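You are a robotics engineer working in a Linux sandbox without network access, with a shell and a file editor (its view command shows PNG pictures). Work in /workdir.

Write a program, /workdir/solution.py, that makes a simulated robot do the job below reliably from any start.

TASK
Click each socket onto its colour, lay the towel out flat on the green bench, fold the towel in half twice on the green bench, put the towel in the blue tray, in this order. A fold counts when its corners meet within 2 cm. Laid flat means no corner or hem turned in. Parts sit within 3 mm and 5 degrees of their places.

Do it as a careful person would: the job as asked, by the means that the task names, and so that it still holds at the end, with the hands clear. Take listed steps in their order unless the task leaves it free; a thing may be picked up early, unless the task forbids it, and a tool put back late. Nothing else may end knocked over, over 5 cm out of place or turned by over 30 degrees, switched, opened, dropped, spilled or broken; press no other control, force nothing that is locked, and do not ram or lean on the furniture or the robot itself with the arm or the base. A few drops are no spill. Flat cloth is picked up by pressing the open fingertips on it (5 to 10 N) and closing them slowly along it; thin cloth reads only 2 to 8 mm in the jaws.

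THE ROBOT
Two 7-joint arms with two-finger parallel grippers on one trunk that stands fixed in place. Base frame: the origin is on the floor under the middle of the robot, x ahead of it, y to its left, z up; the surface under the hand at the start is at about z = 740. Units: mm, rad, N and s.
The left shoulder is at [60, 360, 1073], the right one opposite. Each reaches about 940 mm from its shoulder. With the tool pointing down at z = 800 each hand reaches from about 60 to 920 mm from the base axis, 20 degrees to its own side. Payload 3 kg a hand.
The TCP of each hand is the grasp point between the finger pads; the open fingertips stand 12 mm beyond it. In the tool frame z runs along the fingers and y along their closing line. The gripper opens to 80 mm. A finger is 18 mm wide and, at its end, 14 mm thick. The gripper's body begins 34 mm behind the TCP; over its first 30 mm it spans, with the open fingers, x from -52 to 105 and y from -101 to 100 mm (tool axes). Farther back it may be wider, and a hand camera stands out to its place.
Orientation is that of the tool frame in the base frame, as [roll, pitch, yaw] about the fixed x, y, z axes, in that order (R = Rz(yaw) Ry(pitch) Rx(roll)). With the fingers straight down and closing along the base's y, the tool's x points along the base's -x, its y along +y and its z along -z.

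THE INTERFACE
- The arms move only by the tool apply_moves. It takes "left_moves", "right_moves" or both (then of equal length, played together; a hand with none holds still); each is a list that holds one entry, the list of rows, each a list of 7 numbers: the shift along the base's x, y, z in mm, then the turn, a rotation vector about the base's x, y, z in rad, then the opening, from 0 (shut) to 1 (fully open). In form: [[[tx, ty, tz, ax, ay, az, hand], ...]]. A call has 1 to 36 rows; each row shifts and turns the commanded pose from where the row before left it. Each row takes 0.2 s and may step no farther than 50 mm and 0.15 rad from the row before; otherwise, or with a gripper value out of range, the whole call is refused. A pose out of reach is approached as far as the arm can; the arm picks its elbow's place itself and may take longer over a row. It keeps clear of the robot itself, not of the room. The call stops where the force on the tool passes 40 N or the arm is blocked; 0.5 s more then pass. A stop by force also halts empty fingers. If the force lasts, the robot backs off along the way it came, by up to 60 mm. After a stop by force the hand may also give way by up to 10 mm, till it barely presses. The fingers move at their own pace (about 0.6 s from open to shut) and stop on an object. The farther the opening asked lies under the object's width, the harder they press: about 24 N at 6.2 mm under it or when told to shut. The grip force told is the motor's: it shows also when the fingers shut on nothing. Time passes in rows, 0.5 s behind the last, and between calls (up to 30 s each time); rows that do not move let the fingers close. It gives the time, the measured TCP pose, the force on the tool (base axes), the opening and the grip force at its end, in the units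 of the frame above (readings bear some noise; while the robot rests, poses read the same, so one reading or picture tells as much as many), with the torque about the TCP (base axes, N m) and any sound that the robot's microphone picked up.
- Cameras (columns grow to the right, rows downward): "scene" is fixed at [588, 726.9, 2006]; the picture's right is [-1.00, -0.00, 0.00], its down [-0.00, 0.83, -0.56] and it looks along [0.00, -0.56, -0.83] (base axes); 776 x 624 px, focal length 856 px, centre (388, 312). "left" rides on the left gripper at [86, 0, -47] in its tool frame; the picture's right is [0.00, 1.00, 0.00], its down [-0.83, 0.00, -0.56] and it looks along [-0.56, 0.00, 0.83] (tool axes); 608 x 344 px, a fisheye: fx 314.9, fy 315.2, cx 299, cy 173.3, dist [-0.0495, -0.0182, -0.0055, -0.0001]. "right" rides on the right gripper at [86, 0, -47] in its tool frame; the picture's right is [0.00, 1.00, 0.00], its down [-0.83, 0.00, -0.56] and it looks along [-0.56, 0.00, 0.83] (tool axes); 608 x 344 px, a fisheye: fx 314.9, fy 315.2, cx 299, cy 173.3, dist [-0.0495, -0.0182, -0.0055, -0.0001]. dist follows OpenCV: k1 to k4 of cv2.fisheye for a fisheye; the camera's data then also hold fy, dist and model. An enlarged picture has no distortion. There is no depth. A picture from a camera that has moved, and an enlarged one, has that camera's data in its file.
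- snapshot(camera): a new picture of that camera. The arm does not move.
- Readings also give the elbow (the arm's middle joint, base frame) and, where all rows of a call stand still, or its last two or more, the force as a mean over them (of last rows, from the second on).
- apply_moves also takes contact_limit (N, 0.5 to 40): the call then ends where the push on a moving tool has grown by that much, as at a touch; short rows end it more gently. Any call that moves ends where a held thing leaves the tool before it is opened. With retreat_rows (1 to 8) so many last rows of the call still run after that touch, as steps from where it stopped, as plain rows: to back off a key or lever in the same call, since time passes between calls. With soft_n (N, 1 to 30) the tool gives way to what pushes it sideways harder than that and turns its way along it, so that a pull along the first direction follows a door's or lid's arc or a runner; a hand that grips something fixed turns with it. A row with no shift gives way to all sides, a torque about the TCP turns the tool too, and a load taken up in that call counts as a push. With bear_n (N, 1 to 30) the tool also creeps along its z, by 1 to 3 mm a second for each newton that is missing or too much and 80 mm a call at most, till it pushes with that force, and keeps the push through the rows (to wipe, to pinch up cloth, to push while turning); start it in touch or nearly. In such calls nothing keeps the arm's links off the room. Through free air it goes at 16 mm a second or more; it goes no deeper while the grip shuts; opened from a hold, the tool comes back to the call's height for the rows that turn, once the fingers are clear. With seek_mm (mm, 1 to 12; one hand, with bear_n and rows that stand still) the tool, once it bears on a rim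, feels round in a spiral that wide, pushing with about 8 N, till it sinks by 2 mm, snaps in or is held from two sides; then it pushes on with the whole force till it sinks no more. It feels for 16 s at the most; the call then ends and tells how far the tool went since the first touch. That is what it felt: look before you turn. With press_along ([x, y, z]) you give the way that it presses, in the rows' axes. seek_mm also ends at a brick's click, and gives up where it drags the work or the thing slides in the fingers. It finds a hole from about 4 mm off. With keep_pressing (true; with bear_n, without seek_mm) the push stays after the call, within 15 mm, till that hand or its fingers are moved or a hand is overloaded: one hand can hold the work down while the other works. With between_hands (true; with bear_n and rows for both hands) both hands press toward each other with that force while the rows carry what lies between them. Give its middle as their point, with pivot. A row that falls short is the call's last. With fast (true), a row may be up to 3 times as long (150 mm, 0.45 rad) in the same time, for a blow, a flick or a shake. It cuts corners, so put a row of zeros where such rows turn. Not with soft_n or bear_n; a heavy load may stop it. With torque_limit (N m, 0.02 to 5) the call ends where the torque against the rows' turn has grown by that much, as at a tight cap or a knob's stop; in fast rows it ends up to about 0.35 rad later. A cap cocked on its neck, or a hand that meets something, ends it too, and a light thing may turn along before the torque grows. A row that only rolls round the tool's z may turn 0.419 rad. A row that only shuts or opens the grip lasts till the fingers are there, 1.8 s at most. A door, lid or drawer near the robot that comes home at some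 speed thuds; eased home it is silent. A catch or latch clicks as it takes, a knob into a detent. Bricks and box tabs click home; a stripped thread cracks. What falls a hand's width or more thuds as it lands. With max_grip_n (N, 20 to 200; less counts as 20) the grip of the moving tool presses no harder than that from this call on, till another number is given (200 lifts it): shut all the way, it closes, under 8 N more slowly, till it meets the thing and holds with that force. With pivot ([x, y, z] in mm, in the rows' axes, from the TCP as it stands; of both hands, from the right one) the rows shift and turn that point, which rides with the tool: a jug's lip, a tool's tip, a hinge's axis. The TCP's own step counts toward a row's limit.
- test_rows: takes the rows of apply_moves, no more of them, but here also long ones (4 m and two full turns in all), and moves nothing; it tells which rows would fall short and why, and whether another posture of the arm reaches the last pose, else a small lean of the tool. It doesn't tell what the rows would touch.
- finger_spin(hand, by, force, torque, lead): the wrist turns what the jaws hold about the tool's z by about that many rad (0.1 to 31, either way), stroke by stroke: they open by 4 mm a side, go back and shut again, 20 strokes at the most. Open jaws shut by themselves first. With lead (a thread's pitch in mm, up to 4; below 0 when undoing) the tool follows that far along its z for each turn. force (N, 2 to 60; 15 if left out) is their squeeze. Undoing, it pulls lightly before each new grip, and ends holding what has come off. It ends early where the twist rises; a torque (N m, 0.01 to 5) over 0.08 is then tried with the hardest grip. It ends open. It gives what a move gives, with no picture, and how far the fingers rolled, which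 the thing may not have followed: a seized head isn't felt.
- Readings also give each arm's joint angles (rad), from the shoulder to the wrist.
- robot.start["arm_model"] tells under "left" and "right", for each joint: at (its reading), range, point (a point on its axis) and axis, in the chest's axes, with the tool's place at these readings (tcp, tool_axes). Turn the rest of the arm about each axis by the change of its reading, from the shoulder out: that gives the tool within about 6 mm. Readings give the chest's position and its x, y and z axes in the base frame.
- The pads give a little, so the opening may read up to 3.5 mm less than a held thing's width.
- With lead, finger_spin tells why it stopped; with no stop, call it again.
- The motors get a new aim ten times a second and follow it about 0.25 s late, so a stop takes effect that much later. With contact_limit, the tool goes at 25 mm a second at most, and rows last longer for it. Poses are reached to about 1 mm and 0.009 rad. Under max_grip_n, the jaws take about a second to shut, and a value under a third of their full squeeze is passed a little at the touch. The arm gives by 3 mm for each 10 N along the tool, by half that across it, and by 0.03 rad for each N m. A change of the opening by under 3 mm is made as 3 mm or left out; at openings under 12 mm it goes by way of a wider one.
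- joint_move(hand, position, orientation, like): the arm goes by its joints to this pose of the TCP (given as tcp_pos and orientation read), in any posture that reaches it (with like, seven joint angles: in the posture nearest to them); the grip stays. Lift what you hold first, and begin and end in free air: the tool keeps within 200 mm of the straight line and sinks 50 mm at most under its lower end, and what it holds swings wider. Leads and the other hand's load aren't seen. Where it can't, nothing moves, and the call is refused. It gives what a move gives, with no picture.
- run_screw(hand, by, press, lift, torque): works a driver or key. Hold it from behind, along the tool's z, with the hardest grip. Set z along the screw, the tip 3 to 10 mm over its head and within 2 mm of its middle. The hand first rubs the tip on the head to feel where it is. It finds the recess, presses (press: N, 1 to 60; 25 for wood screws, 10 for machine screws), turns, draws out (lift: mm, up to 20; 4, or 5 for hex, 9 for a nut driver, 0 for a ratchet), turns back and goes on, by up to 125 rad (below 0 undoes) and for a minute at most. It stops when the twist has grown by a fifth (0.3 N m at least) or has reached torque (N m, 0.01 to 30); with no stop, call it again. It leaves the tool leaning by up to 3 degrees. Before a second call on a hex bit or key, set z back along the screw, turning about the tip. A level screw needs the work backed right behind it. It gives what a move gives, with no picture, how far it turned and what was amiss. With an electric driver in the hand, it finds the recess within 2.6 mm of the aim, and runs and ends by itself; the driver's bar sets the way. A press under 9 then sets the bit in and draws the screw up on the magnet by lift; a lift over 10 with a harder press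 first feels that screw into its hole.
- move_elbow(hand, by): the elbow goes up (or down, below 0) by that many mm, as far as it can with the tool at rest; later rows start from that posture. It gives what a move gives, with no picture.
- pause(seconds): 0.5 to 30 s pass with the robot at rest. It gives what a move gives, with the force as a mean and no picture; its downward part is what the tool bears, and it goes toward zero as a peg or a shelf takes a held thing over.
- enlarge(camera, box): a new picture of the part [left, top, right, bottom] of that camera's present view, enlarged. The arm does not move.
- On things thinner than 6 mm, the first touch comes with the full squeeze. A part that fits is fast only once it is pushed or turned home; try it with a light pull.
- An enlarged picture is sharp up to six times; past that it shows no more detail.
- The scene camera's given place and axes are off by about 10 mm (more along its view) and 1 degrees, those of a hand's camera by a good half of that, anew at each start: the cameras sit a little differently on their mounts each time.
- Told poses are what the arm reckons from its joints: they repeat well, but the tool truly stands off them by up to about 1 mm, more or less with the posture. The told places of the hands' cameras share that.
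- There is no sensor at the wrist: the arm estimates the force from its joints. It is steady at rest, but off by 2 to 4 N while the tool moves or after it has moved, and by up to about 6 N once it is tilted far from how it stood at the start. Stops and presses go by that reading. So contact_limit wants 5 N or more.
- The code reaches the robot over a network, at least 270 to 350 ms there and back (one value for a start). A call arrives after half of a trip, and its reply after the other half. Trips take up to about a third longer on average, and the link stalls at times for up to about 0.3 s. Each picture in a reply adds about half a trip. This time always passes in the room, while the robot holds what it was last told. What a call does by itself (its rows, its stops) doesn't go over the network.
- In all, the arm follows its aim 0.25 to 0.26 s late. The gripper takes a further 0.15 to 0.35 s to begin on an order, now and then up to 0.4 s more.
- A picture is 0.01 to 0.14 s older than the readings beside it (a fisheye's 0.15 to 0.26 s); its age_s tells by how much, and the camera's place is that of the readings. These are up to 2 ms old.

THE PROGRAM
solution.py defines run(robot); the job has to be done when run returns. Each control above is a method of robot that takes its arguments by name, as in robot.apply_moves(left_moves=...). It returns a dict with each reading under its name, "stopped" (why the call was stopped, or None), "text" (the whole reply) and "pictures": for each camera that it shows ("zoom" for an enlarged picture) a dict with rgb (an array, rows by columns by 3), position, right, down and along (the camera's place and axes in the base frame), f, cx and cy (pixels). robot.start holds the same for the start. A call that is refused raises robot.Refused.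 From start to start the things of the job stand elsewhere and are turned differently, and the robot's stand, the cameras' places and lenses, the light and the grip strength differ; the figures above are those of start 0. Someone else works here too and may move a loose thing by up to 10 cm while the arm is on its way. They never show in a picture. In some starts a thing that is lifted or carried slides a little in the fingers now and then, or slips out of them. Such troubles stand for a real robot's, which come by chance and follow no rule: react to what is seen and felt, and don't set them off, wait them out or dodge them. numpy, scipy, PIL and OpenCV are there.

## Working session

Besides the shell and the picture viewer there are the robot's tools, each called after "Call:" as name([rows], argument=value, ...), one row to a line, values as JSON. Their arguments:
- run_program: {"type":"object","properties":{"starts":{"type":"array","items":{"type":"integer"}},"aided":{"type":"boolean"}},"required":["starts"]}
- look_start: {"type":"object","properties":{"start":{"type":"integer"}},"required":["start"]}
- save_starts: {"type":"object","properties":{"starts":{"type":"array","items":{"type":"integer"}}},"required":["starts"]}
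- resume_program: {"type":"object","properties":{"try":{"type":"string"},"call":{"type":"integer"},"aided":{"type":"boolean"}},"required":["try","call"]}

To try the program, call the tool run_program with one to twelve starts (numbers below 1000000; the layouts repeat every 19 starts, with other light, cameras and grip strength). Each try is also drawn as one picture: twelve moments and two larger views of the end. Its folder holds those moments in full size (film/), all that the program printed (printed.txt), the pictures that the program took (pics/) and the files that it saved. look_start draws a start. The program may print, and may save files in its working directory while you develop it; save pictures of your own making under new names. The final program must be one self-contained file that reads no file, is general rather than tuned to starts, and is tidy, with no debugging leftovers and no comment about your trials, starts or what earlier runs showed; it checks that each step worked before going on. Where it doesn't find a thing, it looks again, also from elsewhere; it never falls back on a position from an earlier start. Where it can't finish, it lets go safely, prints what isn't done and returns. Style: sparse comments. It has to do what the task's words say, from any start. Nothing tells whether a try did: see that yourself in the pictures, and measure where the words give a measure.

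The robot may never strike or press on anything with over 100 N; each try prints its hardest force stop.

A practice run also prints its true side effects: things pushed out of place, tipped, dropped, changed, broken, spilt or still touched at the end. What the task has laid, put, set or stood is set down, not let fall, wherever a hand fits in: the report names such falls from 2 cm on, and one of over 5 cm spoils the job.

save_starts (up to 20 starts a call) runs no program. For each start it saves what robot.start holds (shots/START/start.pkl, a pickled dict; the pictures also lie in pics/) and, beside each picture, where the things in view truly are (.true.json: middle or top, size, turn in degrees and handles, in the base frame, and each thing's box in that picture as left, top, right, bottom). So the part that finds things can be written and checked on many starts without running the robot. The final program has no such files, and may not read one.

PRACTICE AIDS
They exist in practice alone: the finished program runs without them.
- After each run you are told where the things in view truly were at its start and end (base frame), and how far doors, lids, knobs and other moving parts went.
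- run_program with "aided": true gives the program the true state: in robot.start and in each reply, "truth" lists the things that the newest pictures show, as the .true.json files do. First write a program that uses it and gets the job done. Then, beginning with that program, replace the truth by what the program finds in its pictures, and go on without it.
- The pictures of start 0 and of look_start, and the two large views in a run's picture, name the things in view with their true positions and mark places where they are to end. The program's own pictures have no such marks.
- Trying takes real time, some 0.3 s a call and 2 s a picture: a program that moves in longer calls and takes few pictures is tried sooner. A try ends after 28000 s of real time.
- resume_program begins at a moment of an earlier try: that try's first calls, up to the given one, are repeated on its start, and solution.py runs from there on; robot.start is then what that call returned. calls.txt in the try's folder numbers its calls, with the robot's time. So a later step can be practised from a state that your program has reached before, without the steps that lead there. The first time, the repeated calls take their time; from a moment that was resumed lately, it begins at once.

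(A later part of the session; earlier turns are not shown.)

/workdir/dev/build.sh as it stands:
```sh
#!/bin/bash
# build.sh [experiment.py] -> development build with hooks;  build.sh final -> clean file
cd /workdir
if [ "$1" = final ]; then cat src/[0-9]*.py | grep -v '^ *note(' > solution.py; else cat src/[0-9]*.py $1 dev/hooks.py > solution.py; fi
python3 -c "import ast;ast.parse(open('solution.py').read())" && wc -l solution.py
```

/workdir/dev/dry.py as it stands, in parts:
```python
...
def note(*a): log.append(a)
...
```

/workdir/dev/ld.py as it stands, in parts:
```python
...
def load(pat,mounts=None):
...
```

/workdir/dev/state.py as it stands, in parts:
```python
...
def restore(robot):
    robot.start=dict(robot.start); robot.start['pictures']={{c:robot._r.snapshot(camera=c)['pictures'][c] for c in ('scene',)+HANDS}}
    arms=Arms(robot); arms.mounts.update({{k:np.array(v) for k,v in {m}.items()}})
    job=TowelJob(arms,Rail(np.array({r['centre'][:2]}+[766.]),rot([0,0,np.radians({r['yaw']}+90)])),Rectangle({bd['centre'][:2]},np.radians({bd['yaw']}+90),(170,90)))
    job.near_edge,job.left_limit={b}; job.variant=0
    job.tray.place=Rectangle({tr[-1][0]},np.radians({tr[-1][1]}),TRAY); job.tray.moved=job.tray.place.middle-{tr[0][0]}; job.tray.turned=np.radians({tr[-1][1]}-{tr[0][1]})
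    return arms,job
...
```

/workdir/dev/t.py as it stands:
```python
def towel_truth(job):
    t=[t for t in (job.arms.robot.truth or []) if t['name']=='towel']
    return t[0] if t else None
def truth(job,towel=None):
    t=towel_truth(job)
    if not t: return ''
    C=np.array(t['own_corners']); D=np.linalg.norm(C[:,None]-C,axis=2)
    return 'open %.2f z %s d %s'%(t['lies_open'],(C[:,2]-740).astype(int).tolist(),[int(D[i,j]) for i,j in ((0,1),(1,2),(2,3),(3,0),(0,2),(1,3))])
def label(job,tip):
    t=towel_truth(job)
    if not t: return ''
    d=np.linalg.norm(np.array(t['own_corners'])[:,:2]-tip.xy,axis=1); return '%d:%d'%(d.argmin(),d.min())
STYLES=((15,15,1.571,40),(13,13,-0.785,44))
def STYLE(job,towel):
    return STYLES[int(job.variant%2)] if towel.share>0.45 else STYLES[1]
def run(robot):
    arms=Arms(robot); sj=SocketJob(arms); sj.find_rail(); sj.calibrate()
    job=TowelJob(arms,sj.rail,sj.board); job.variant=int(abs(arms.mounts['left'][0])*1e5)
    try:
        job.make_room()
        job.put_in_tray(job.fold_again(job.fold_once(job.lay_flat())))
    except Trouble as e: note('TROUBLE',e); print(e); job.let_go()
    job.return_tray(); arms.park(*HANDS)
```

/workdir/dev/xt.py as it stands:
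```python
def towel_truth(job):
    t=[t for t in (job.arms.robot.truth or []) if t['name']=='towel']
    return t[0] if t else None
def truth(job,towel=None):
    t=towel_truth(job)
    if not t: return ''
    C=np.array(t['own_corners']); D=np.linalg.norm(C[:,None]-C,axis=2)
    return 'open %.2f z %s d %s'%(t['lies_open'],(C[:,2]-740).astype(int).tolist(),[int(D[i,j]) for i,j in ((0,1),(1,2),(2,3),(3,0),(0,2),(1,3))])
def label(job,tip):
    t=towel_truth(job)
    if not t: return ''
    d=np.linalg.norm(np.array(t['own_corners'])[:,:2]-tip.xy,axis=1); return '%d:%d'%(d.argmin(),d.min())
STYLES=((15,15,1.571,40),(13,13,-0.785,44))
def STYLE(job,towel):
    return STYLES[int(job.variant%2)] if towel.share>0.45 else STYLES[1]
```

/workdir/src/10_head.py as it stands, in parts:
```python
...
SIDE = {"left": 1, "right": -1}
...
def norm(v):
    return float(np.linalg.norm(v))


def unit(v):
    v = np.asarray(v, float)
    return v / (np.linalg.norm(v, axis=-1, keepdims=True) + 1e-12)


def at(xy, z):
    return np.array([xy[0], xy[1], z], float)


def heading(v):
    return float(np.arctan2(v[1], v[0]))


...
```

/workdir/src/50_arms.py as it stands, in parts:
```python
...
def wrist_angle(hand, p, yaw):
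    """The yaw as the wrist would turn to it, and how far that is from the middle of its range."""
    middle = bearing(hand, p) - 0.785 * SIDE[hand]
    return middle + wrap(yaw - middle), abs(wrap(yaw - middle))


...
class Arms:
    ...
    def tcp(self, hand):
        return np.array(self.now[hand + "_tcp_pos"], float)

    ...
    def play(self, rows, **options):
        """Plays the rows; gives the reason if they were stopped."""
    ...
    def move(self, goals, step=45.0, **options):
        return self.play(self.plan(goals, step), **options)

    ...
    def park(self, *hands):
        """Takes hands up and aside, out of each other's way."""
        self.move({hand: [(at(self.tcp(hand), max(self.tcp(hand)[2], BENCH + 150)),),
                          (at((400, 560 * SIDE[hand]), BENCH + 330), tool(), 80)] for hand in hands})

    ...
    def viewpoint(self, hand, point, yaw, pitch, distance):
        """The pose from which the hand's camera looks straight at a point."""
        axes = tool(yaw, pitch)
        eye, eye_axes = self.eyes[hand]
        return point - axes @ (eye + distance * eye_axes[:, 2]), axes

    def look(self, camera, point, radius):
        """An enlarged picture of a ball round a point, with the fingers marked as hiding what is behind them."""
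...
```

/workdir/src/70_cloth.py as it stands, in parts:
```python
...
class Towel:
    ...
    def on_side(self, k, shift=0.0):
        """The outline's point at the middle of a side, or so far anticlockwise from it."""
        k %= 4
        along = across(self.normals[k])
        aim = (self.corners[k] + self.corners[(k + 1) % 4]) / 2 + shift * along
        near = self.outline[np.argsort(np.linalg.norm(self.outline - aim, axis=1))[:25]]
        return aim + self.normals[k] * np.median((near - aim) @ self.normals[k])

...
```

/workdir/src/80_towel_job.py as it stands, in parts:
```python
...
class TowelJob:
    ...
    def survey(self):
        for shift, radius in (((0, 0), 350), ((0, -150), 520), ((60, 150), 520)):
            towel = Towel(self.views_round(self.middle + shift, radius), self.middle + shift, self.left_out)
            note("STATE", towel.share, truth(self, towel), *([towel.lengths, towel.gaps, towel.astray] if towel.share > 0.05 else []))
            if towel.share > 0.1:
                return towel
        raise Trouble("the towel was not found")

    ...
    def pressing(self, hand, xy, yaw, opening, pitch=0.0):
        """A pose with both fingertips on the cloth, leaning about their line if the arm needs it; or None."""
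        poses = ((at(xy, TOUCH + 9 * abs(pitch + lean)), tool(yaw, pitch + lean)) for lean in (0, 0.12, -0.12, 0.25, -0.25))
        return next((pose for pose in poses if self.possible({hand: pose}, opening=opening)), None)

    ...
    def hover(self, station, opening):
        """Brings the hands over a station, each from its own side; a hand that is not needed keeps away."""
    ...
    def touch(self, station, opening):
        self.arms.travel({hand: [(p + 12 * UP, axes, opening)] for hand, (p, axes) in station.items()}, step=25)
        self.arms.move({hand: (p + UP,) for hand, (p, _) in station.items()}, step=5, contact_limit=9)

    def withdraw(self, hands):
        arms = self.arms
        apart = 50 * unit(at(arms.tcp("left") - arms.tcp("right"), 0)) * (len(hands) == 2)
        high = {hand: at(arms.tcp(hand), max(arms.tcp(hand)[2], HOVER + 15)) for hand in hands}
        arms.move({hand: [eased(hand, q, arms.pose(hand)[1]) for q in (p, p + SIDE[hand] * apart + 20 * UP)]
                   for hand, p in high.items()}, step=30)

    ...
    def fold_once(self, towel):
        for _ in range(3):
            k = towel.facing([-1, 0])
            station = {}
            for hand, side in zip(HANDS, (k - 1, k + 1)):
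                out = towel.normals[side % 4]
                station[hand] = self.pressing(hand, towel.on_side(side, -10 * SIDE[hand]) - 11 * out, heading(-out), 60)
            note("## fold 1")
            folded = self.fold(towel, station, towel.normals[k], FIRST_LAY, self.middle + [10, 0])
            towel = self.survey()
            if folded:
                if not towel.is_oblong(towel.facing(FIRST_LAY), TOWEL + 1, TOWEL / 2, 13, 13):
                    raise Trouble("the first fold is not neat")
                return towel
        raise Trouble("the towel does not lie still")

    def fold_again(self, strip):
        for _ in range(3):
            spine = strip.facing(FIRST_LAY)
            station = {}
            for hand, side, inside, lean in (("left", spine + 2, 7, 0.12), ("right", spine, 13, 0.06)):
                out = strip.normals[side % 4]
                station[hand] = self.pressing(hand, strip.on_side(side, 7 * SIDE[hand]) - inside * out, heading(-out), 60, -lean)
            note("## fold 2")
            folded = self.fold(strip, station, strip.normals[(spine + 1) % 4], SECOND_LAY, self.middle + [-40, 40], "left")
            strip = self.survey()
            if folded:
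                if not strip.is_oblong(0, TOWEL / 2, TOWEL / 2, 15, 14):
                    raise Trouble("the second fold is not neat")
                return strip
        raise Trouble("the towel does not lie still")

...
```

```bash
cd /workdir && cat dev/xp.py | head -110; cat dev/res.sh dev/xr.py dev/hooks.py; cat dev/x12.py
```

```text
def tr(arms,name,pic=True):
    arms.look('scene', at(JOB.middle, 760), 300); C,op,top=corners_truth(arms)
    note('TR',name,'open',op,'top',top,C,np.round(np.linalg.norm(C[:,:2]-np.roll(C[:,:2],-1,0),axis=1))); return C
def touch(arms,poses,opening):
    arms.travel({h: [(at(arms.tcp(h), max(arms.tcp(h)[2], BENCH + 70)),), (at(p, BENCH + 70), axes, opening), (at(p, TOUCH + 10),)] for h, (p, axes) in poses.items()})
    arms.move({h: (at(p, TOUCH + 1),) for h, (p, _) in poses.items()}, step=5, contact_limit=9)
def slide(arms,poses,shifts,force=5,opening=30,step=10):
    touch(arms,poses,opening)
    n=int(np.ceil(max(norm(s) for s in shifts.values())/step))
    arms.play({h:[[0]*6+[opening/80]]*2+[[*(np.array(shifts[h])/n),0,0,0,0,opening/80]]*n for h in poses},bear_n=force)
    arms.move({h:(at(arms.tcp(h),BENCH+70),) for h in poses},step=25)
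def sides(C,far):
    k=np.argsort(C[:,0]); k=k[2:] if far else k[:2]; k=k[np.argsort(-C[k,1])]
    return dict(zip(HANDS,C[k,:2]))
def pinch(arms,poses,opening,force=6):
    touch(arms,poses,opening)
    arms.grip(poses, [opening, *np.arange(opening, 0, -8), 0, 0, 0], bear_n=force)
    if min(arms.now[h + "_grip_force"] for h in poses) < 12: arms.grip(poses, [0] * 4)
    note("pinched", [arms.width(h) for h in poses])
def arc(a,b,end_z,rise=0.42,n=9):
    t=np.linspace(0,1,n+1)[1:]; D=norm(b[:2]-a[:2])
    s=(1-np.cos(np.pi*t))/2*0.5+t*0.5
    return [(at(a[:2]+(b[:2]-a[:2])*u, TOUCH+(end_z-TOUCH)*u+rise*D*np.sin(np.pi*u)),) for u in s]
def closeups(arms,pts,r=60):
    for h,p in pts.items():
        pp,axes=arms.viewpoint(h,at(p,745),-SIDE[h]*1.2,-0.1,190)
        arms.move({h:[(at(arms.tcp(h),BENCH+90),),(pp,axes,80)]}); arms.look(h,at(p,745),r)
    arms.move({h:(at(arms.tcp(h),BENCH+120),tool(0)) for h in pts})
def fold1(arms,C):
    N=sides(C,False); F=sides(C,True)
    poses={'left':(F['left']+[-15,-15],tool(-1.571)),'right':(F['right']+[-15,15],tool(1.571))}
    pinch(arms,poses,40)
    arms.move({h:arc(arms.tcp(h),N[h]+[15+41,-SIDE[h]*15],TOUCH+10) for h in HANDS}); tr(arms,'arrived')
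    arms.grip(HANDS,[30])
    arms.move({h:(arms.tcp(h)+[-55,0,-4],) for h in HANDS},step=10)
    arms.move({h:(at(arms.tcp(h),BENCH+70),) for h in HANDS},step=25); return tr(arms,'fold1')
def show(job,name):
    T=state(job,name); b=T.box(); note('BOX',b.middle,b.half*2,b.angle*57.3); return T
def shove(arms,poses,centre,goal,turn,opening=80,force=5):
    touch(arms,poses,opening)
    n=int(np.ceil(max(norm(goal-centre)/10,abs(turn)/0.08)))
    rows={}
    for h,(p,axes) in poses.items():
        pts=[at(centre+(goal-centre)*t,0)+rot(turn*t*UP)@at(p[:2]-centre,0) for t in np.linspace(0,1,n+1)]
        rows[h]=[[0]*6+[opening/80]]*2+[[*(b-a),0,0,turn/n,opening/80] for a,b in zip(pts,pts[1:])]
    arms.play(rows,bear_n=force)
    arms.move({h:(at(arms.tcp(h),BENCH+70),) for h in poses},step=25)
def ends(T):
    O=T.box().outline(); k=np.argsort(O[:,0]); f=O[k[2:]]; n=O[k[:2]]
    return dict(zip(HANDS,n[np.argsort(-n[:,1])])),dict(zip(HANDS,f[np.argsort(-f[:,1])]))
def pinch2(arms,poses,opening,force=8):
    arms.travel({h: [(at(arms.tcp(h), max(arms.tcp(h)[2], BENCH + 70)),), (at(p, BENCH + 70), axes, opening), (at(p, TOUCH + 14),)] for h, (p, axes) in poses.items()})
    arms.move({h: (at(p, TOUCH + 3),) for h, (p, _) in poses.items()}, step=5, contact_limit=9)
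    if arms.grip(poses,[opening,opening,*np.arange(opening,0,-5),0,0,0],bear_n=force): arms.grip(poses,[0]*4,bear_n=force)
    note('shut',[(arms.width(h),arms.now[h+'_grip_force'],arms.tcp(h)[2]) for h in poses],arms.now['clock'])
def fold2(arms,job,T,opening=70,tilt=0.045,shift=20):
    N,F=ends(T); hem=opening-5
    poses={h:(F[h]+[5-opening/2,-SIDE[h]*20],rot([0,tilt,0])@tool(-1.571*SIDE[h],-0.08)) for h in HANDS}
    pinch2(arms,poses,opening); [arms.look(h,arms.tcp(h),55) for h in HANDS]; C=tr(arms,'pinched2'); s=C[C[:,0].argmin(),0]-N['left'][0]; note('shift',s)
    path={h:arc(arms.tcp(h),N[h]+[s+hem+8,-SIDE[h]*20],TOUCH+20) for h in HANDS}
    arms.move({h:p[:-1] for h,p in path.items()}); C=tr(arms,'near'); note([arms.width(h) for h in HANDS])
    s=C[C[:,0].argmin(),0]-N['left'][0]
    arms.move({h:(at(N[h]+[s+hem+8,-SIDE[h]*20],TOUCH+14),) for h in HANDS}); tr(arms,'arrived')
    arms.grip(HANDS,[30])
    for h in HANDS: arms.look(h,arms.tcp(h),55)
    arms.move({h:(arms.tcp(h)+[-hem-25,0,-2],) for h in HANDS},step=10)
    arms.move({h:(at(arms.tcp(h),BENCH+70),) for h in HANDS},step=25); return tr(arms,'fold2')
def tow(arms,hand,points,back,L=100,step=20):
    """goals that draw a thing behind the hand; back is the unit vector from the hand to its middle"""
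    p=arms.tcp(hand); tail=p[:2]+L*back; yaw=lean_and_yaw(hand,*arms.pose(hand))[3]; goals=[]
    for q in points:
        for r in np.linspace(p,q,int(np.ceil(norm(q-p)/step))+1)[1:]:
            new=unit(tail-r[:2]); yaw+=wrap(heading(new)-heading(back)); back=new; tail=r[:2]+L*back
            goals.append((r,tool(yaw)))
        p=q
    return goals
def carry(arms,job,box,opening=46,tilt=0.09,lift=75):
    k=np.abs(box.axes[0]).argmax(); d=box.axes[:,k]*np.sign(box.axes[0,k]); edge=box.middle+d*box.half[k]
    pose=(edge+d*(5-opening/2),rot(at(across(d),0)*tilt)@tool(heading(d)+1.571))
    pinch2(arms,{'right':pose},opening); arms.look('right',arms.tcp('right'),90); tr(arms,'spine')
    tray=job.tray; e=min(np.r_[tray.axes.T,-tray.axes.T],key=lambda a:a[1])
    p=arms.tcp('right')
    G=tow(arms,'right',[p+12*UP,at(tray.middle-e*260,TOUCH+25),at(tray.middle-e*170,TOUCH+lift),at(tray.middle-e*60,TOUCH+lift),at(tray.middle+e*40,TOUCH+40),at(tray.middle+e*72,TOUCH+14)],-d)
    n=len(G)
    for part in (G[:n//3],G[n//3:n//2],G[n//2:3*n//4],G[3*n//4:]):
        arms.move({'right':part}); arms.look('scene',arms.tcp('right'),240); C=corners_truth(arms)[0]; note('tow',arms.width('right'),C)
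    arms.grip(['right'],[30]); arms.rise('right',BENCH+120); tr(arms,'in tray')
def edge_pinch(arms,spots,opening=46,tilt=0.04,force=8,off=5,anchor=1.0,rate=4,lean=0):
    """spots: hand -> (point on the edge, outward direction, yaw)"""
    poses={h:(at(e+d*(off-opening/2),TOUCH),rot(at(across(d),0)*tilt)@tool(yaw,-lean)) for h,(e,d,yaw) in spots.items()}
    arms.travel({h: [(at(arms.tcp(h), max(arms.tcp(h)[2], BENCH + 70)),), (at(p, BENCH + 70), axes, opening), (at(p, TOUCH + 14),)] for h, (p, axes) in poses.items()})
    arms.move({h: (at(p, TOUCH + 3),) for h, (p, _) in poses.items()}, step=5, contact_limit=9)
    gaps=np.r_[[opening]*3,np.arange(opening-rate,8,-rate),[0]*4]
    slid=np.r_[0,-np.diff(np.maximum(gaps,6))]/2*anchor; slid=np.r_[0,slid[:-1]]
    stop=arms.play({h:[[*(-d*s),0,0,0,0,g/80] for s,g in zip(slid,gaps)] for h,(e,d,yaw) in spots.items()},bear_n=force)
    if stop or min(arms.now[h + "_grip_force"] for h in poses) < 12: arms.grip(poses,[0]*4)
    note('shut',[(arms.width(h),arms.now[h+'_grip_force'],arms.tcp(h)) for h in poses],stop)
def side_view(arms,hand,pt,yaw,r=70,dist=200):
    pp,axes=arms.viewpoint(hand,at(pt,745),yaw,0.25,dist)
    arms.move({hand:[(at(arms.tcp(hand),max(arms.tcp(hand)[2],BENCH+90)),),(pp,axes,80)]}); arms.look(hand,at(pt,745),r)
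def fold2y(arms,C,inset=75,opening=46,tilt=0.04,extra=4,end_z=12):
    k=np.argsort(C[:,1]); R=C[k[:2],:2].mean(0); L=C[k[2:],:2].mean(0); d=unit(R-L); n=across(d)
    edge_pinch(arms,{'right':(R+n*inset,d,heading(d)+1.571)},opening,tilt); arms.look('right',arms.tcp('right'),90); tr(arms,'pinched2')
    hem=opening-5
    path=arc(arms.tcp('right'),L+n*inset+d*(hem+extra),TOUCH+end_z)
    arms.move({'right':path[:5]}); tr(arms,'mid'); arms.move({'right':path[5:]}); tr(arms,'arrived'); arms.look('right',arms.tcp('right'),90)
    arms.grip(['right'],[30]); tr(arms,'open')
    arms.move({'right':(arms.tcp('right')+at(-d*(hem+20),-end_z+8),)},step=10)
    arms.rise('right',BENCH+70); return tr(arms,'fold2'),d,n
def tow_in(arms,job,edge,d,opening=46,tilt=0.04,lift=75):
#!/bin/bash
# res.sh run call exp.py
cd /workdir; (cat dev/xt.py; python3 dev/state.py $1 $2; cat dev/$3) > dev/t.py; dev/build.sh dev/t.py

def restore(robot):
    robot.start=dict(robot.start); robot.start['pictures']={c:robot._r.snapshot(camera=c)['pictures'][c] for c in ('scene',)+HANDS}
    arms=Arms(robot); arms.mounts.update({k:np.array(v) for k,v in {'left': [2.2753643512863544, -1.2236511617995092, 10.428070402703188, -0.00487781097603321, 0.0036954056517656524, -0.0047065923296730205], 'right': [4.698110982216893, 3.135378991999775, 2.549633099614824, 0.001030160397117052, -0.0037846304088482345, 0.00583676633112041]}.items()})
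    job=TowelJob(arms,Rail(np.array([567.0, 266.0]+[766.]),rot([0,0,np.radians(-88.0+90)])),Rectangle([565.0, 324.0],np.radians(-88.0+90),(170,90)))
    job.near_edge,job.right_edge,job.left_limit=[355.0, -659.0, 226.58]; job.set_middle()
    job.tray=Rectangle([568.0,-441.0],np.radians(-14.00),TRAY); job.tray_home=Rectangle([568.0,-329.4],np.radians(-14.00),TRAY)
    return arms,job



# ======== development hooks
import pickle as _pk, time as _time, traceback as _tb
_LOG = open('log.txt', 'w'); _N = [0, 0]; _T0 = _time.time()
def _fmt(x):
    if isinstance(x, np.ndarray): return str(np.round(x.astype(float), 2 if np.abs(x).max(initial=0) < 4 else 1).tolist()).replace(' ', '')
    if isinstance(x, (float, np.floating)): return '%.2f' % x
    if isinstance(x, (list, tuple)): return '(' + ' '.join(_fmt(y) for y in x) + ')'
    return str(x)
def note(*a): print(*[_fmt(x) for x in a], file=_LOG, flush=True)
class _Spy:
    def __init__(s, r): s._r = r; s.start = r.start; s.Refused = r.Refused; s.truth = r.start.get('truth'); s.pic = None
    def __getattr__(s, name):
        def call(**kw):
            out = getattr(s._r, name)(**kw); _N[0] += 1
            if out.get('truth'): s.truth = out['truth']
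            if name == 'enlarge': s.pic = out['pictures']['zoom']
            elif name == 'test_rows': note('  #%d test' % _N[0], out['text'][:260].replace('\n', ' '))
            else:
                hs = [h for h in HANDS if h + '_moves' in kw or kw.get('hand') == h] or HANDS
                note('  #%d t=%.0f' % (_N[0], out['clock']), name if name != 'apply_moves' else len(kw[hs[0] + '_moves'][0]), {k: v for k, v in kw.items() if 'moves' not in k} or '',
                     *[(h[0], np.array(out[h + '_tcp_pos']), np.round(out[h + '_wrist_force']).astype(int).tolist(), out[h + '_gripper_width'], round(out[h + '_grip_force'])) for h in hs],
                     (out['stopped'] or '')[:150], out.get('heard', '') or '')
            return out
        return call
_look = Arms.look
def _look2(self, camera, point, radius):
    import sys
    v = _look(self, camera, point, radius); _N[1] += 1; v.name = 'v%03d_%s' % (_N[1], sys._getframe(1).f_code.co_name.strip('<>'))
    pic = dict(self.robot.pic); pic['rgb'] = cv2.imencode('.png', pic['rgb'])[1]
    _pk.dump(dict(pic=pic, camera=camera, mount=self.mounts[camera].copy(), free=np.packbits(v.free > 0.5), truth=self.robot.truth,
                  now={k: x for k, x in self.now.items() if k not in ('pictures', 'arm_model')}), open(v.name + '.pkl', 'wb'))
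    note('  #%d %s %s' % (_N[0], v.name, camera))
    return v
Arms.look = _look2
_run = run
def run(robot):
    try: _run(_Spy(robot))
    except Exception: note(_tb.format_exc()); print(_tb.format_exc()[-400:])
    note('real time', _time.time() - _T0)
def peek(job,hand,xy,out,name):
    arms=job.arms; yaw=min((wrist_angle(hand,xy,heading(out)+f) for f in (1.57,-1.57)),key=lambda w:w[1])[0]
    p,axes=arms.viewpoint(hand,at(xy,745),yaw,-0.3,150); arms.move({hand:[(at(arms.tcp(hand),max(arms.tcp(hand)[2],800)),),(p,axes,80)]})
    arms.look(hand,at(xy,745),45); arms.look('scene',at(job.middle,745),300); note('PEEK',name,truth(job))
def iron(job,hand,corner,out,force,lift,end=6):
    arms=job.arms; other='right' if hand=='left' else 'left'
    st={hand:next(p for p in (job.pressing(hand,corner-55*out,heading(out)+f,50) for f in (0,3.14)) if p),
        other:next(p for p in (job.pressing(other,corner-300*out,f,50) for f in (0,0.5,-0.5)) if p)}
    job.hover(st,0); job.touch(st,0)
    arms.grip([other],[0]*3,bear_n=12,keep_pressing=True)
    arms.grip([hand],[0]*2,bear_n=3); p=arms.tcp(hand)
    if lift:
        arms.move({hand:(p+lift*UP,)}); arms.move({hand:(at(corner-end*out,p[2]+lift),)},step=5)
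    else: arms.play({hand:[[*(55-end)/10*out,0,0,0,0,0]]*10},bear_n=3)
    arms.look(hand,at(corner,745),45)
    arms.grip([hand],[0]*12,bear_n=force)
    arms.look(hand,at(corner,745),45)
    job.withdraw(HANDS); arms.park(other)
def run(robot):
    arms,job=restore(robot); T=job.survey(); k=T.gaps.argmax(); c=T.corners[k]; out=unit(c-T.middle); hand='left' if c[1]>T.middle[1] else 'right'
    iron(job,hand,c,out,8,3,14); peek(job,hand,c,out,'a')
    iron(job,hand,c,out,25,0,10); peek(job,hand,c,out,'b')
    arms.wait(10); peek(job,hand,c,out,'later')
```

```bash
cd /workdir && grep -n -A22 '## fold 1' runs/037_start9/log.txt | cut -c1-200; grep -B3 -A22 '## fold 1' runs/037_start2/log.txt | cut -c1-200
```

```text
250:## fold 1
251-  #203 t=475 9  (l [519.6,66.6,815.8] (0 -1 1) 51.80 0) (r [546.2,-288.7,815.3] (1 0 0) 51.80 0)  
252-  #204 v063_check_unmoved left
253-  #205 v064_check_unmoved right
254-  #206 t=477 2  (l [520.0,67.4,765.8] (2 2 -2) 51.80 0) (r [547.7,-288.4,765.3] (0 0 0) 51.80 0)  
255-  #207 t=479 3 {'contact_limit': 9} (l [519.4,66.7,756.6] (1 0 -1) 51.80 0) (r [547.4,-289.3,755.7] (0 0 2) 51.80 0)  
256-  #208 t=485 11 {'bear_n': 7} (l [520.8,66.2,754.9] (0 0 7) 2.50 38) (r [548.2,-288.9,754.2] (-1 1 9) 2.50 39)  
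257-pinched (2.50 2.50)
258-()
259-  #209 t=490 24  (l [470.0,70.7,942.3] (2 -1 -1) 2.50 38) (r [765.2,-137.1,941.6] (-3 0 0) 2.50 38)  
260-  #210 v065_fold scene
261-hangs (2.50 2.50) v065_fold open 0.07 z [38, 1, 1, 40] d [37, 368, 39, 368, 374, 366]
262-  #211 t=496 20  (l [360.3,-92.1,769.7] (-1 -2 7) 2.50 38) (r [654.5,-298.6,767.3] (-1 2 4) 2.50 38)  
263-  #212 t=498 1  (l [359.7,-93.5,770.6] (0 0 -1) 30.40 0) (r [654.6,-298.8,766.0] (1 1 2) 30.40 0)  
264-  #213 t=500 5  (l [345.2,-110.8,811.7] (0 0 -1) 30.40 0) (r [639.8,-319.5,811.7] (0 2 -1) 30.40 0)  
265-  #214 t=501 3  (l [305.4,-81.5,849.6] (2 -1 -2) 30.40 0) (r [681.2,-348.5,849.2] (0 1 1) 30.40 0)  
266-  #215 t=505 15  (l [677.5,5.5,1106.5] (0 0 -2) 80.00 0) (r [418.2,-285.2,1107.0] (0 -2 -1) 80.00 0)  
267-  #216 v066_views_round left
268-  #217 v067_views_round right
269-  #218 t=510 12  (l [417.8,19.6,1106.2] (0 0 -1) 80.00 0) (r [678.3,-273.1,1105.8] (-2 -1 0) 80.00 0)  
270-  #219 v068_views_round left
271-  #220 v069_views_round right
272-STATE 0.56 open 0.56 z [2, 12, 7, 3] d [36, 366, 36, 370, 375, 363] [203.0,379.3,205.0,375.0] [8.7,3.0,5.7,2.4] [0.78,0.96,0.93,2.64]
  #273 v079_views_round right
STATE 1.02 open 1.00 z [1, 1, 1, 1] d [365, 369, 371, 375, 526, 520] [373.8,373.1,376.9,377.6] [4.0,4.8,4.3,4.9] [0.85,1.77,1.32,2.04]
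FAULTS [0.0,0.0,0.0,0.0] [0.0,0.0,0.0,0.0] [9.0,4.4,-8.9,-4.3]
## fold 1
  #274 t=707 9  (l [537.7,-52.2,815.5] (-1 -3 1) 52.00 0) (r [552.3,-405.0,814.6] (0 2 1) 52.00 0)  
  #275 v080_check_unmoved left
  #276 v081_check_unmoved right
  #277 t=710 2  (l [536.9,-52.2,765.4] (0 -1 1) 52.00 0) (r [552.9,-404.9,766.2] (2 1 1) 52.00 0)  
  #278 t=711 3 {'contact_limit': 9} (l [537.2,-52.9,755.9] (0 -1 -1) 52.00 0) (r [552.6,-406.3,755.1] (0 0 1) 52.00 0)  
  #279 t=721 11 {'bear_n': 7} (l [538.3,-53.7,754.1] (-2 -3 7) 2.50 34) (r [553.7,-406.0,754.8] (0 3 7) 2.00 34)  
pinched (2.50 2.00)
()
  #280 t=727 24  (l [471.9,-36.1,940.3] (0 -2 0) 2.50 34) (r [764.9,-241.5,941.8] (0 2 0) 1.90 34)  
  #281 v082_fold scene
hangs (2.50 1.90) v082_fold open 0.10 z [21, 5, 41, 26] d [370, 48, 369, 38, 402, 339]
  #282 t=732 20  (l [359.9,-198.0,767.1] (0 -1 0) 2.50 34) (r [654.6,-401.8,767.2] (1 2 2) 1.90 34)  
  #283 t=734 1  (l [359.9,-197.7,767.0] (0 -1 0) 29.50 0) (r [654.6,-401.8,767.6] (2 1 1) 29.90 0)  
  #284 t=736 5  (l [346.2,-218.4,811.9] (0 -1 0) 29.50 0) (r [639.7,-421.9,812.4] (0 2 1) 29.90 0)  
  #285 t=738 3  (l [304.4,-189.3,849.8] (0 0 0) 29.50 0) (r [681.5,-450.3,849.7] (0 0 -1) 29.90 0)  
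  #286 t=742 14  (l [672.4,-100.2,1104.4] (-1 -2 -1) 80.00 0) (r [417.1,-392.0,1106.6] (1 2 -2) 80.00 0)  
  #287 v083_views_round left
  #288 v084_views_round right
  #289 t=747 12  (l [417.0,-86.6,1107.0] (0 -1 -1) 80.00 0) (r [679.0,-377.0,1106.7] (0 1 0) 80.00 0)  
  #290 v085_views_round left
  #291 v086_views_round right
STATE 0.52 open 0.52 z [1, 4, 1, 4] d [369, 47, 371, 34, 401, 337] [190.2,384.3,181.7,407.5] [33.3,2.8,22.6,10.0] [1.7,9.8,0.4,5.3]
```

```bash
cd /workdir && sed -n 110,200p dev/xp.py; cat dev/state.py; cat dev/ld.py; python3 - <<'E'
exec(open('/workdir/dev/ld.py').read())
import pickle,glob
for f in ['037_start9/v062','037_start9/v065','037_start2/v079','037_start2/v082','037_start4/v047','037_start4/v050','037_start16/v078','037_start16/v081']:
    d=pickle.load(open(glob.glob('/workdir/runs/'+f+'*')[0],'rb'))
    print(f,[t['own_corners'] for t in d['truth'] if t['name']=='towel'])
E
```

```text
def tow_in(arms,job,edge,d,opening=46,tilt=0.04,lift=75):
    edge_pinch(arms,{'right':(edge,d,heading(d)+1.571)},opening,tilt); arms.look('right',arms.tcp('right'),90); tr(arms,'spine')
    tray=job.tray; e=min(np.r_[tray.axes.T,-tray.axes.T],key=lambda a:a[1]); p=arms.tcp('right')
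    G=tow(arms,'right',[p+12*UP,at(tray.middle-e*260,TOUCH+25),at(tray.middle-e*170,TOUCH+lift),at(tray.middle-e*60,TOUCH+lift),at(tray.middle+e*40,TOUCH+40),at(tray.middle+e*66,TOUCH+14)],-d)
    arms.move({'right':G}); note(arms.width('right'))
    arms.grip(['right'],[30]); arms.rise('right',BENCH+120); tr(arms,'in tray')
    p,axes=arms.viewpoint('right',at(job.tray.middle,BENCH),0.6,0,330); arms.go('right',(p,axes,80)); arms.look('right',at(job.tray.middle,BENCH),190)

def fold2x(arms,C,width,insets=(35,12),opening=46,tilt=0.04,force=12,extra=6,end_z=12,lean=0.1):
    k=np.argsort(C[:,0]); N=C[k[:2],:2].mean(0); F=C[k[2:],:2].mean(0); d=unit(F-N); n=-across(d)
    off={'left':n*insets[0],'right':n*(width-insets[1])}; Fo=C[k[2:],:2][(C[k[2:],:2]@d).argmax()]; F=F+d*((Fo-F)@d)
    edge_pinch(arms,{h:(F+off[h],d,heading(d)-1.571*SIDE[h]) for h in HANDS},opening,tilt,force,lean=lean); C=tr(arms,'pinched2')
    hem=opening-5; N=C[k[:2],:2].mean(0)
    path={h:arc(arms.tcp(h),N+off[h]+d*(hem+extra),TOUCH+end_z) for h in HANDS}
    arms.move({h:p[:2] for h,p in path.items()}); arms.look('left',arms.tcp('left'),70)
    arms.move({h:p[2:] for h,p in path.items()}); tr(arms,'arrived')
    arms.grip(HANDS,[30]); tr(arms,'open'); arms.look('left',arms.tcp('left'),70)
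    arms.move({h:(arms.tcp(h)+at(-d*(hem+25),-end_z+8),) for h in HANDS},step=10)
    arms.move({h:(at(arms.tcp(h),BENCH+70),) for h in HANDS},step=25); return tr(arms,'fold2'),d,n
def packet(arms,mid):
    p,axes=arms.viewpoint('right',at(mid,BENCH),0.6,0,400); arms.go('right',(at(arms.tcp('right'),BENCH+120),),(p,axes,80))
    T=Towel([arms.look('right',at(mid,BENCH),200)],mid); box=T.box(); note('box',box.middle,box.half,box.angle); return T
def corner_tow(arms,job,T,opening=40,tilt=0.04,lift=70,off=2):
    box=T.box(); c=max(box.outline(),key=lambda q:q[0]-q[1]); d=unit(c-box.middle); c=T.outline[(T.outline@d).argmax()]
    edge_pinch(arms,{'right':(c,d,heading(d)+1.571)},opening,tilt,10,off=off); arms.look('right',arms.tcp('right'),90); tr(arms,'spine')
    tray=job.tray; e=max(unit(tray.outline()-tray.middle),key=lambda a:a@unit(tray.middle-c)); p=arms.tcp('right'); note('diag',e)
    G=tow(arms,'right',[p+12*UP,at(tray.middle-e*300,TOUCH+25),at(tray.middle-e*220,TOUCH+lift),at(tray.middle-e*60,TOUCH+lift),at(tray.middle+e*60,TOUCH+45),at(tray.middle+e*115,TOUCH+16)],-d,L=115)
    n=len(G)
    for part in (G[:n//2],G[n//2:3*n//4],G[3*n//4:]): arms.move({'right':part}); tr(arms,'tow')
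    arms.grip(['right'],[24]); arms.rise('right',BENCH+120); tr(arms,'in tray')
    p,axes=arms.viewpoint('right',at(job.tray.middle,BENCH),0.6,0,330); arms.go('right',(p,axes,80)); arms.look('right',at(job.tray.middle,BENCH),190)
def lay_path(start,d,L,end_z,run=30,p=1.7,n=10):
    a=np.linspace(0,np.pi/2,n+1)[1:]
    return [(at(start+d*(L+run)*np.sin(t)**(2/p), end_z+(TOUCH+L+2-end_z)*max(np.cos(t),0)**(2/p)),) for t in a]

def mid_fold(arms,spots,turn,d,centre,L=166,opening=48,leans=None,force=7,end_z=13,stretch=2):
    """spots: hand -> (xy, yaw); turn in the air; d: way of the lay afterwards; centre: where the folded thing's middle is to be"""
    lean=lambda h:-(leans or {}).get(h,0)
    poses={h:(xy,tool(yaw,lean(h))) for h,(xy,yaw) in spots.items()}
    note('apart',arms_apart({h:(at(p,TOUCH),a) for h,(p,a) in poses.items()}))
    pinch(arms,poses,opening,force); [arms.look(h,arms.tcp(h),50) for h in HANDS]
    mid=sum(xy for xy,_ in spots.values())/2; R={h:at(xy-mid+unit(xy-mid)*stretch,0) for h,(xy,_) in spots.items()}
    start=centre+d*(75-L-30); top=TOUCH+L+25
    arms.move({h:[(at(mid,top)+R[h],)]+[(at(mid+(start-mid)*t,top)+rot(turn*t*UP)@R[h],tool(spots[h][1]+turn*t,lean(h))) for t in np.linspace(0,1,9)[1:]] for h in HANDS},step=25); tr(arms,'hang'); note([arms.width(h) for h in HANDS])
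    arms.move({h:lay_path(start+(rot(turn*UP)@R[h])[:2],d,L,TOUCH+end_z) for h in HANDS},step=20); tr(arms,'laid')
    arms.grip(HANDS,[30])
    arms.move({h:[(arms.tcp(h)+at(d*12,12),),(at(arms.tcp(h)[:2]+d*25,BENCH+80),)] for h in HANDS},step=15); return tr(arms,'folded')
def mid_fold1(arms,C,bias=8,inset=12,ang=55):
    N=sides(C,False); F=sides(C,True); d=unit(N['left']+N['right']-F['left']-F['right']); n=-across(d)
    spots={h:((N[h]+F[h])/2-n*SIDE[h]*inset-d*bias,heading(-d)-1.571*SIDE[h]) for h in HANDS}
    e=way(np.radians(180+ang))
    return mid_fold(arms,spots,wrap(heading(e)-heading(d)),e,JOB.middle+[10,0])
def mid_fold2(arms,C,width=186,inset=7,lean=0.12,bias=4,ang=-50,**kw):
    k=np.argsort(C[:,1]); pairs=[C[k[:2]],C[k[2:]]]; R,L=[p[:,:2].mean(0) for p in pairs]; d=unit(R-L); n=across(d)
    outer=np.mean([(p[:,:2]@n).max() for p in pairs]); m=(R+L)/2; m=m+n*(outer-m@n)-d*bias
    spots={'left':(m-n*inset,heading(n)+np.pi),'right':(m-n*(width-14),heading(n))}; e=way(np.radians(ang))
    return mid_fold(arms,spots,wrap(heading(e)-heading(d)),e,JOB.middle+[-40,40],leans={'left':lean,'right':0.06},**kw),e
def spine_tow(arms,job,T,e):
    box=T.box(); k=np.abs(e@box.axes).argmax(); d=box.axes[:,k]*np.sign(e@box.axes[:,k])
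    near=T.outline[np.abs((T.outline-box.middle)@across(d))<10]
    tow_in(arms,job,box.middle+d*((near-box.middle)@d).max(),d,opening=40,lift=60)
_pinch=pinch
def pinch(arms,poses,opening,force=7):
    for k in range(4):
        _pinch(arms,poses,opening+8*k,force+k)
        poses={h:p for h,p in poses.items() if arms.width(h)<0.8}
        if not poses: return
    raise Trouble('missed')
# state.py run call -> prints a restore() for resumed experiments
import sys,re,glob,pickle,numpy as np
sys.path.insert(0,'/workdir/dev'); from layouts import things
run=sys.argv[1]; call=int(sys.argv[2]); s=int(run.split('start')[1]); d=things(s%19)
m={}
for f in sorted(glob.glob(f'/workdir/runs/{run}/v*_views_round.pkl'))[:4]:
    x=pickle.load(open(f,'rb')); m[x['camera']]=x['mount'].tolist()
log=open(f'/workdir/runs/{run}/log.txt').read()
b=[float(x) for x in re.search(r'^bench (\S+) (\S+)',log,re.M).groups()]
k=re.search(r'^  #%d '%(call+1),log,re.M); tr=re.findall(r'^tray (\S+) (\S+)',log[:k.start()] if k else log,re.M)
r=d['socket rail']; bd=d['socket board']
print(f'''
def restore(robot):
    robot.start=dict(robot.start); robot.start['pictures']={{c:robot._r.snapshot(camera=c)['pictures'][c] for c in ('scene',)+HANDS}}
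    arms=Arms(robot); arms.mounts.update({{k:np.array(v) for k,v in {m}.items()}})
    job=TowelJob(arms,Rail(np.array({r['centre'][:2]}+[766.]),rot([0,0,np.radians({r['yaw']}+90)])),Rectangle({bd['centre'][:2]},np.radians({bd['yaw']}+90),(170,90)))
    job.near_edge,job.left_limit={b}; job.variant=0
    job.tray.place=Rectangle({tr[-1][0]},np.radians({tr[-1][1]}),TRAY); job.tray.moved=job.tray.place.middle-{tr[0][0]}; job.tray.turned=np.radians({tr[-1][1]}-{tr[0][1]})
    return arms,job
''')
import pickle,glob,os,sys,time
for f in sorted(glob.glob('/workdir/src/[0-9]*.py')): exec(compile(open(f).read(),f,'exec'))
def note(*a): print(*a)
np.set_printoptions(precision=2,suppress=True,linewidth=170)
def load(pat,mounts=None):
    out=[]
    for f in sorted(glob.glob('/workdir/runs/'+pat+'.pkl')):
        d=pickle.load(open(f,'rb'))
        if isinstance(d,dict):
            pic=d['pic']; pic['rgb']=cv2.imdecode(pic['rgb'],1); v=View(pic,d['camera'],mounts[d['camera']] if mounts else d['mount']); v.truth=d['truth']; v.now=d['now']
            v.free=np.unpackbits(d['free'])[:v.free.size].reshape(v.free.shape).astype(np.float32)
        else:
            pic,tr=d[:2]; cam='right' if ('R' in os.path.basename(f)) else 'left'
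            v=View(pic,cam,mounts[cam] if mounts else np.zeros(6)); v.truth=tr
        v.name=f; out.append(v)
    return out
def montage(ims,cols,size,out='/workdir/dev/v.png'):
    ims=[cv2.resize(np.uint8(np.clip(i,0,255)),None,fx=size/max(i.shape[:2]),fy=size/max(i.shape[:2]),interpolation=cv2.INTER_AREA) for i in ims]
    H=max(i.shape[0] for i in ims); W=max(i.shape[1] for i in ims)
    M=np.zeros((-(-len(ims)//cols)*H,cols*W,3),np.uint8)
    for k,im in enumerate(ims): M[k//cols*H:k//cols*H+im.shape[0],k%cols*W:k%cols*W+im.shape[1]]=im if im.ndim==3 else im[...,None]
    cv2.imwrite(out,M[:,:,::-1])
def dots(im,uv,col=(0,255,255),r=1):
    for p in np.clip(np.reshape(uv,(-1,2)),-999,9999): cv2.circle(im,(int(p[0]*16),int(p[1]*16)),int(r*16),col,-1,cv2.LINE_AA,4)
    return im
def surveys(run):
    vs=[v for v in load(run+'/v*_listcomp')+load(run+'/v*_views_round')]
    vs.sort(key=lambda v:v.name); out=[]; i=0
    num=lambda v:int(os.path.basename(v.name)[1:4])
    while i+3<len(vs):
        if [v.camera for v in vs[i:i+4]]==['left','right']*2 and num(vs[i+3])-num(vs[i])==3 and min(v.now[v.camera+'_tcp_pos'][2] for v in vs[i:i+4])>1000: out.append(vs[i:i+4]); i+=4
        else: i+=1
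    return out
def tw(v):
    t=[t for t in (v.truth or []) if t['name']=='towel']; return t[0] if t else None
def mid_of(vs):
    return np.mean([(v.p+v.axes[:,2]*(BENCH-v.p[2])/v.axes[2,2])[:2] for v in vs],0)
def towel_of(vs):
    T=Towel(vs,mid_of(vs)); T.views=vs; return T
def draw(T,k=0,r=260,marks=True,centre=None,text=None):
    im=np.uint8(T.maps[k][0]).copy(); g=T.grid
    if marks:
        dots(im,g.pixel(T.outline[::6]),(255,255,255),0.7)
        for t in T.tips(): dots(im,g.pixel(t.xy),(255,255,0),2.5)
        if tw(T.views[-1]):
            for n,c in enumerate(tw(T.views[-1])['own_corners']):
                u=g.pixel(np.array(c)); cv2.circle(im,(int(u[0]),int(u[1])),7,(0,255,255),1)
    u=np.clip(g.pixel((T.outline.min(0)+T.outline.max(0))/2 if centre is None else centre).astype(int),r,800-r)
    im=im[u[1]-r:u[1]+r,u[0]-r:u[0]+r][::-1,::-1].copy()
    if text: cv2.putText(im,text,(4,22),0,0.75,(255,255,255),2,cv2.LINE_AA)
    return im
037_start9/v062 [[[696.0, 88.0, 741.0], [321.0, 53.0, 741.0], [351.0, -312.0, 741.0], [721.0, -281.0, 741.0]]]
037_start9/v065 [[[466.0, 75.0, 778.0], [472.0, 75.0, 741.0], [767.0, -145.0, 741.0], [765.0, -141.0, 780.0]]]
037_start2/v079 [[[356.0, -424.0, 741.0], [339.0, -59.0, 741.0], [707.0, -31.0, 741.0], [731.0, -402.0, 741.0]]]
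037_start2/v082 [[[772.0, -269.0, 761.0], [479.0, -42.0, 745.0], [459.0, -17.0, 781.0], [758.0, -234.0, 766.0]]]
037_start4/v047 [[[742.0, -271.0, 741.0], [756.0, 97.0, 751.0], [387.0, 100.0, 746.0], [371.0, -255.0, 741.0]]]
037_start4/v050 [[[805.0, -67.0, 782.0], [494.0, 135.0, 781.0], [483.0, 117.0, 743.0], [791.0, -88.0, 741.0]]]
037_start16/v078 [[[739.0, 116.0, 741.0], [365.0, 101.0, 741.0], [374.0, -266.0, 742.0], [729.0, -244.0, 741.0]]]
037_start16/v081 [[[460.0, 124.0, 779.0], [481.0, 127.0, 745.0], [740.0, -134.0, 741.0], [746.0, -106.0, 779.0]]]
```

```bash
cd /workdir
python3 - <<'E'
p='/workdir/src/80_towel_job.py'; s=open(p).read()
s=s.replace("towel.on_side(side, -10 * SIDE[hand])","towel.on_side(side)").replace("strip.on_side(side, 7 * SIDE[hand])","strip.on_side(side)")
open(p,'w').write(s)
E
grep -n -E 'v03[1-9]|^##|STATE' runs/037_start7/log.txt | cut -c1-110 | head -24; grep -n -E '^  #(9[0-9]|10[0-9]|11[0-9]) ' runs/037_start7/log.txt | cut -c1-170 | head -40
```

```text
65:STATE 0.20 open 0.21 z [1, 2, 1, 3] d [118, 83, 211, 121, 109, 239] [210.0,143.1,226.4,131.3] [19.8,28.8,3.
66:## spread 1 (([633.2,-5.2] 0.41 1:3) ([451.2,-159.9] 0.94 3:1))
85:STATE 0.66 open 0.66 z [1, 2, 1, 1] d [108, 286, 376, 324, 190, 396] [348.4,377.9,350.2,363.2] [62.0,4.8,12
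86:## spread -1 (([442.2,-181.4] 0.92 2:2) ([765.7,-340.4] 0.06 3:81))
101:  #85 v031_views_round left
102:  #86 v032_views_round right
104:  #88 v033_views_round left
105:  #89 v034_views_round right
108:STATE 0.94 open 0.93 z [1, 1, 11, -14] d [329, 303, 355, 327, 471, 457] [375.0,346.9,370.7,360.6] [13.7,15
110:## drag 2 112.32 (right) [117.9,-22.2]
116:## drag 0 106.06 (left right) [-108.8,16.3]
123:  #102 v035_views_round left
124:  #103 v036_views_round right
126:  #105 v037_views_round left
127:  #106 v038_views_round right
128:STATE 1.00 open 0.98 z [1, 1, 1, -1] d [338, 339, 357, 374, 524, 469] [364.4,374.9,375.6,375.2] [2.8,3.9,6
130:## drag 3 97.54 (left) [6.0,69.7]
136:## drag 1 55.31 (right) [-6.9,-59.6]
143:  #118 v039_views_round left
148:STATE 1.00 open 0.99 z [1, 1, 1, -1] d [340, 335, 362, 371, 524, 469] [375.2,370.1,378.1,369.6] [4.3,7.8,5
150:## drag 2 88.57 (right) [89.6,-8.1]
156:## drag 0 84.05 (left right) [-89.6,8.2]
172:STATE 1.01 open 0.99 z [1, 1, 1, -5] d [339, 340, 358, 374, 525, 470] [367.9,376.4,375.6,378.0] [2.7,6.0,6
174:## drag 3 87.27 (left) [5.0,69.8]
106:  #90 t=210 joint_move {'hand': 'right', 'position': [706.3, -295.3, 1105.6], 'orientation': [3.138, 0.004, -0.782], 'like': [0.09977588781100159, 0.29711388474832523
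111:  #91 t=217 25  (l [399.2,560.8,1070.3] (0 -2 -2) 29.40 0) (r [691.3,-191.2,814.0] (-1 1 1) 29.70 0)  
112:  #92 t=219 2  (r [690.7,-188.0,766.5] (0 -1 0) 29.70 0)  
113:  #93 t=220 3 {'contact_limit': 9} (r [691.2,-189.2,755.4] (-1 1 3) 29.70 0)  
114:  #94 t=224 14 {'bear_n': 5} (r [808.7,-210.9,754.7] (-3 1 6) 29.70 0)  
115:  #95 t=226 4  (r [808.4,-210.9,847.4] (-1 -1 0) 29.70 0)  
117:  #96 t=232 28  (l [526.5,-39.1,814.6] (1 -1 0) 29.40 0) (r [484.1,-314.4,815.2] (1 0 1) 29.70 0)  
118:  #97 t=234 2  (l [525.5,-37.2,766.6] (1 -1 0) 29.40 0) (r [484.7,-314.0,767.0] (-1 0 0) 29.70 0)  
119:  #98 t=235 3 {'contact_limit': 9} (l [525.8,-38.1,754.9] (0 0 0) 29.40 0) (r [483.5,-313.5,754.8] (0 -1 2) 29.70 0)  
120:  #99 t=239 13 {'bear_n': 5} (l [418.6,-22.6,753.0] (2 -2 4) 29.40 0) (r [375.2,-297.2,754.1] (2 -1 6) 29.70 0)  
121:  #100 t=240 5  (l [424.8,27.5,847.8] (1 -1 -1) 29.40 0) (r [366.8,-346.9,848.4] (0 0 1) 29.70 0)  
122:  #101 t=245 18  (l [704.0,-19.8,1105.7] (1 0 -1) 80.10 0) (r [445.7,-310.6,1106.3] (0 -1 1) 80.10 0)  
123:  #102 v035_views_round left
124:  #103 v036_views_round right
125:  #104 t=250 12  (l [443.4,-5.3,1107.1] (1 -1 0) 80.10 0) (r [705.5,-295.1,1106.4] (0 -1 1) 80.10 0)  
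126:  #105 v037_views_round left
127:  #106 v038_views_round right
131:  #107 t=256 21  (l [564.9,-21.2,814.0] (1 0 0) 29.70 0) (r [399.2,-560.8,1070.7] (0 0 0) 29.70 0)  
132:  #108 t=257 2  (l [564.7,-20.4,768.7] (1 2 0) 29.70 0)  
133:  #109 t=259 3 {'contact_limit': 9} (l [563.8,-20.2,755.8] (1 0 -2) 29.70 0)  
134:  #110 t=261 9 {'bear_n': 5} (l [570.2,50.1,754.2] (0 -2 0) 29.70 0)  
135:  #111 t=263 4  (l [570.5,50.1,849.3] (0 -1 -1) 29.70 0)  
137:  #112 t=268 18  (l [399.4,559.6,1071.0] (-1 -1 0) 29.70 0) (r [539.8,-272.2,814.8] (1 0 -1) 29.70 0)  
138:  #113 t=270 2  (r [541.9,-270.7,766.4] (0 2 1) 29.70 0)  
139:  #114 t=272 3 {'contact_limit': 9} (r [541.7,-271.2,755.0] (0 0 1) 29.70 0)  
140:  #115 t=274 8 {'bear_n': 5} (r [535.4,-329.6,754.0] (0 4 4) 29.70 0)  
141:  #116 t=276 4  (r [534.0,-330.8,847.2] (0 -2 -2) 29.70 0)  
142:  #117 t=280 18  (l [704.0,-19.5,1106.7] (1 -1 0) 80.10 0) (r [446.1,-312.0,1106.9] (1 0 -1) 80.10 0)  
143:  #118 v039_views_round left
144:  #119 v040_views_round right
```

```bash
cd /workdir && cat > dev/x13.py <<'E'
def peek(job,hand,xy,out,name):
    arms=job.arms; yaw=min((wrist_angle(hand,xy,heading(out)+f) for f in (1.57,-1.57)),key=lambda w:w[1])[0]
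    p,axes=arms.viewpoint(hand,at(xy,745),yaw,-0.1,190); arms.move({hand:[(at(arms.tcp(hand),max(arms.tcp(hand)[2],800)),),(p,axes,80)]})
    arms.look(hand,at(xy,745),70); arms.look('scene',at(job.middle,745),300); note('PEEK',name,truth(job))
def stroke(job,hand,xy,shift,force=5,opening=0):
    arms=job.arms
    st={hand:next(p for p in (job.pressing(hand,xy,heading(shift)+f,10) for f in (0,np.pi)) if p)}
    job.hover(st,opening); job.touch(st,opening); n=int(np.ceil(norm(shift)/8))
    arms.play({hand:[[0]*6+[opening/80]]*2+[[*shift/n,0,0,0,0,opening/80]]*n},bear_n=force); job.withdraw(st)
def run(robot):
    arms,job=restore(robot); T=job.survey(); k=T.gaps.argmax(); c=T.corners[k]; out=unit(T.normals[k]+T.normals[k-1]); hand='left'; g=T.gaps[k]
    arms.park('right'); peek(job,hand,c-40*out,out,'before')
    stroke(job,hand,c-(g+10)*out,-(2*g+5)*out); peek(job,hand,c-60*out,out,'rolled')
    stroke(job,hand,c-(2*g+25)*out,(2*g+15)*out); peek(job,hand,c-40*out,out,'drawn')
    job.survey()
E
dev/res.sh 037_start7 104 x13.py
```

```text
1960 solution.py
```

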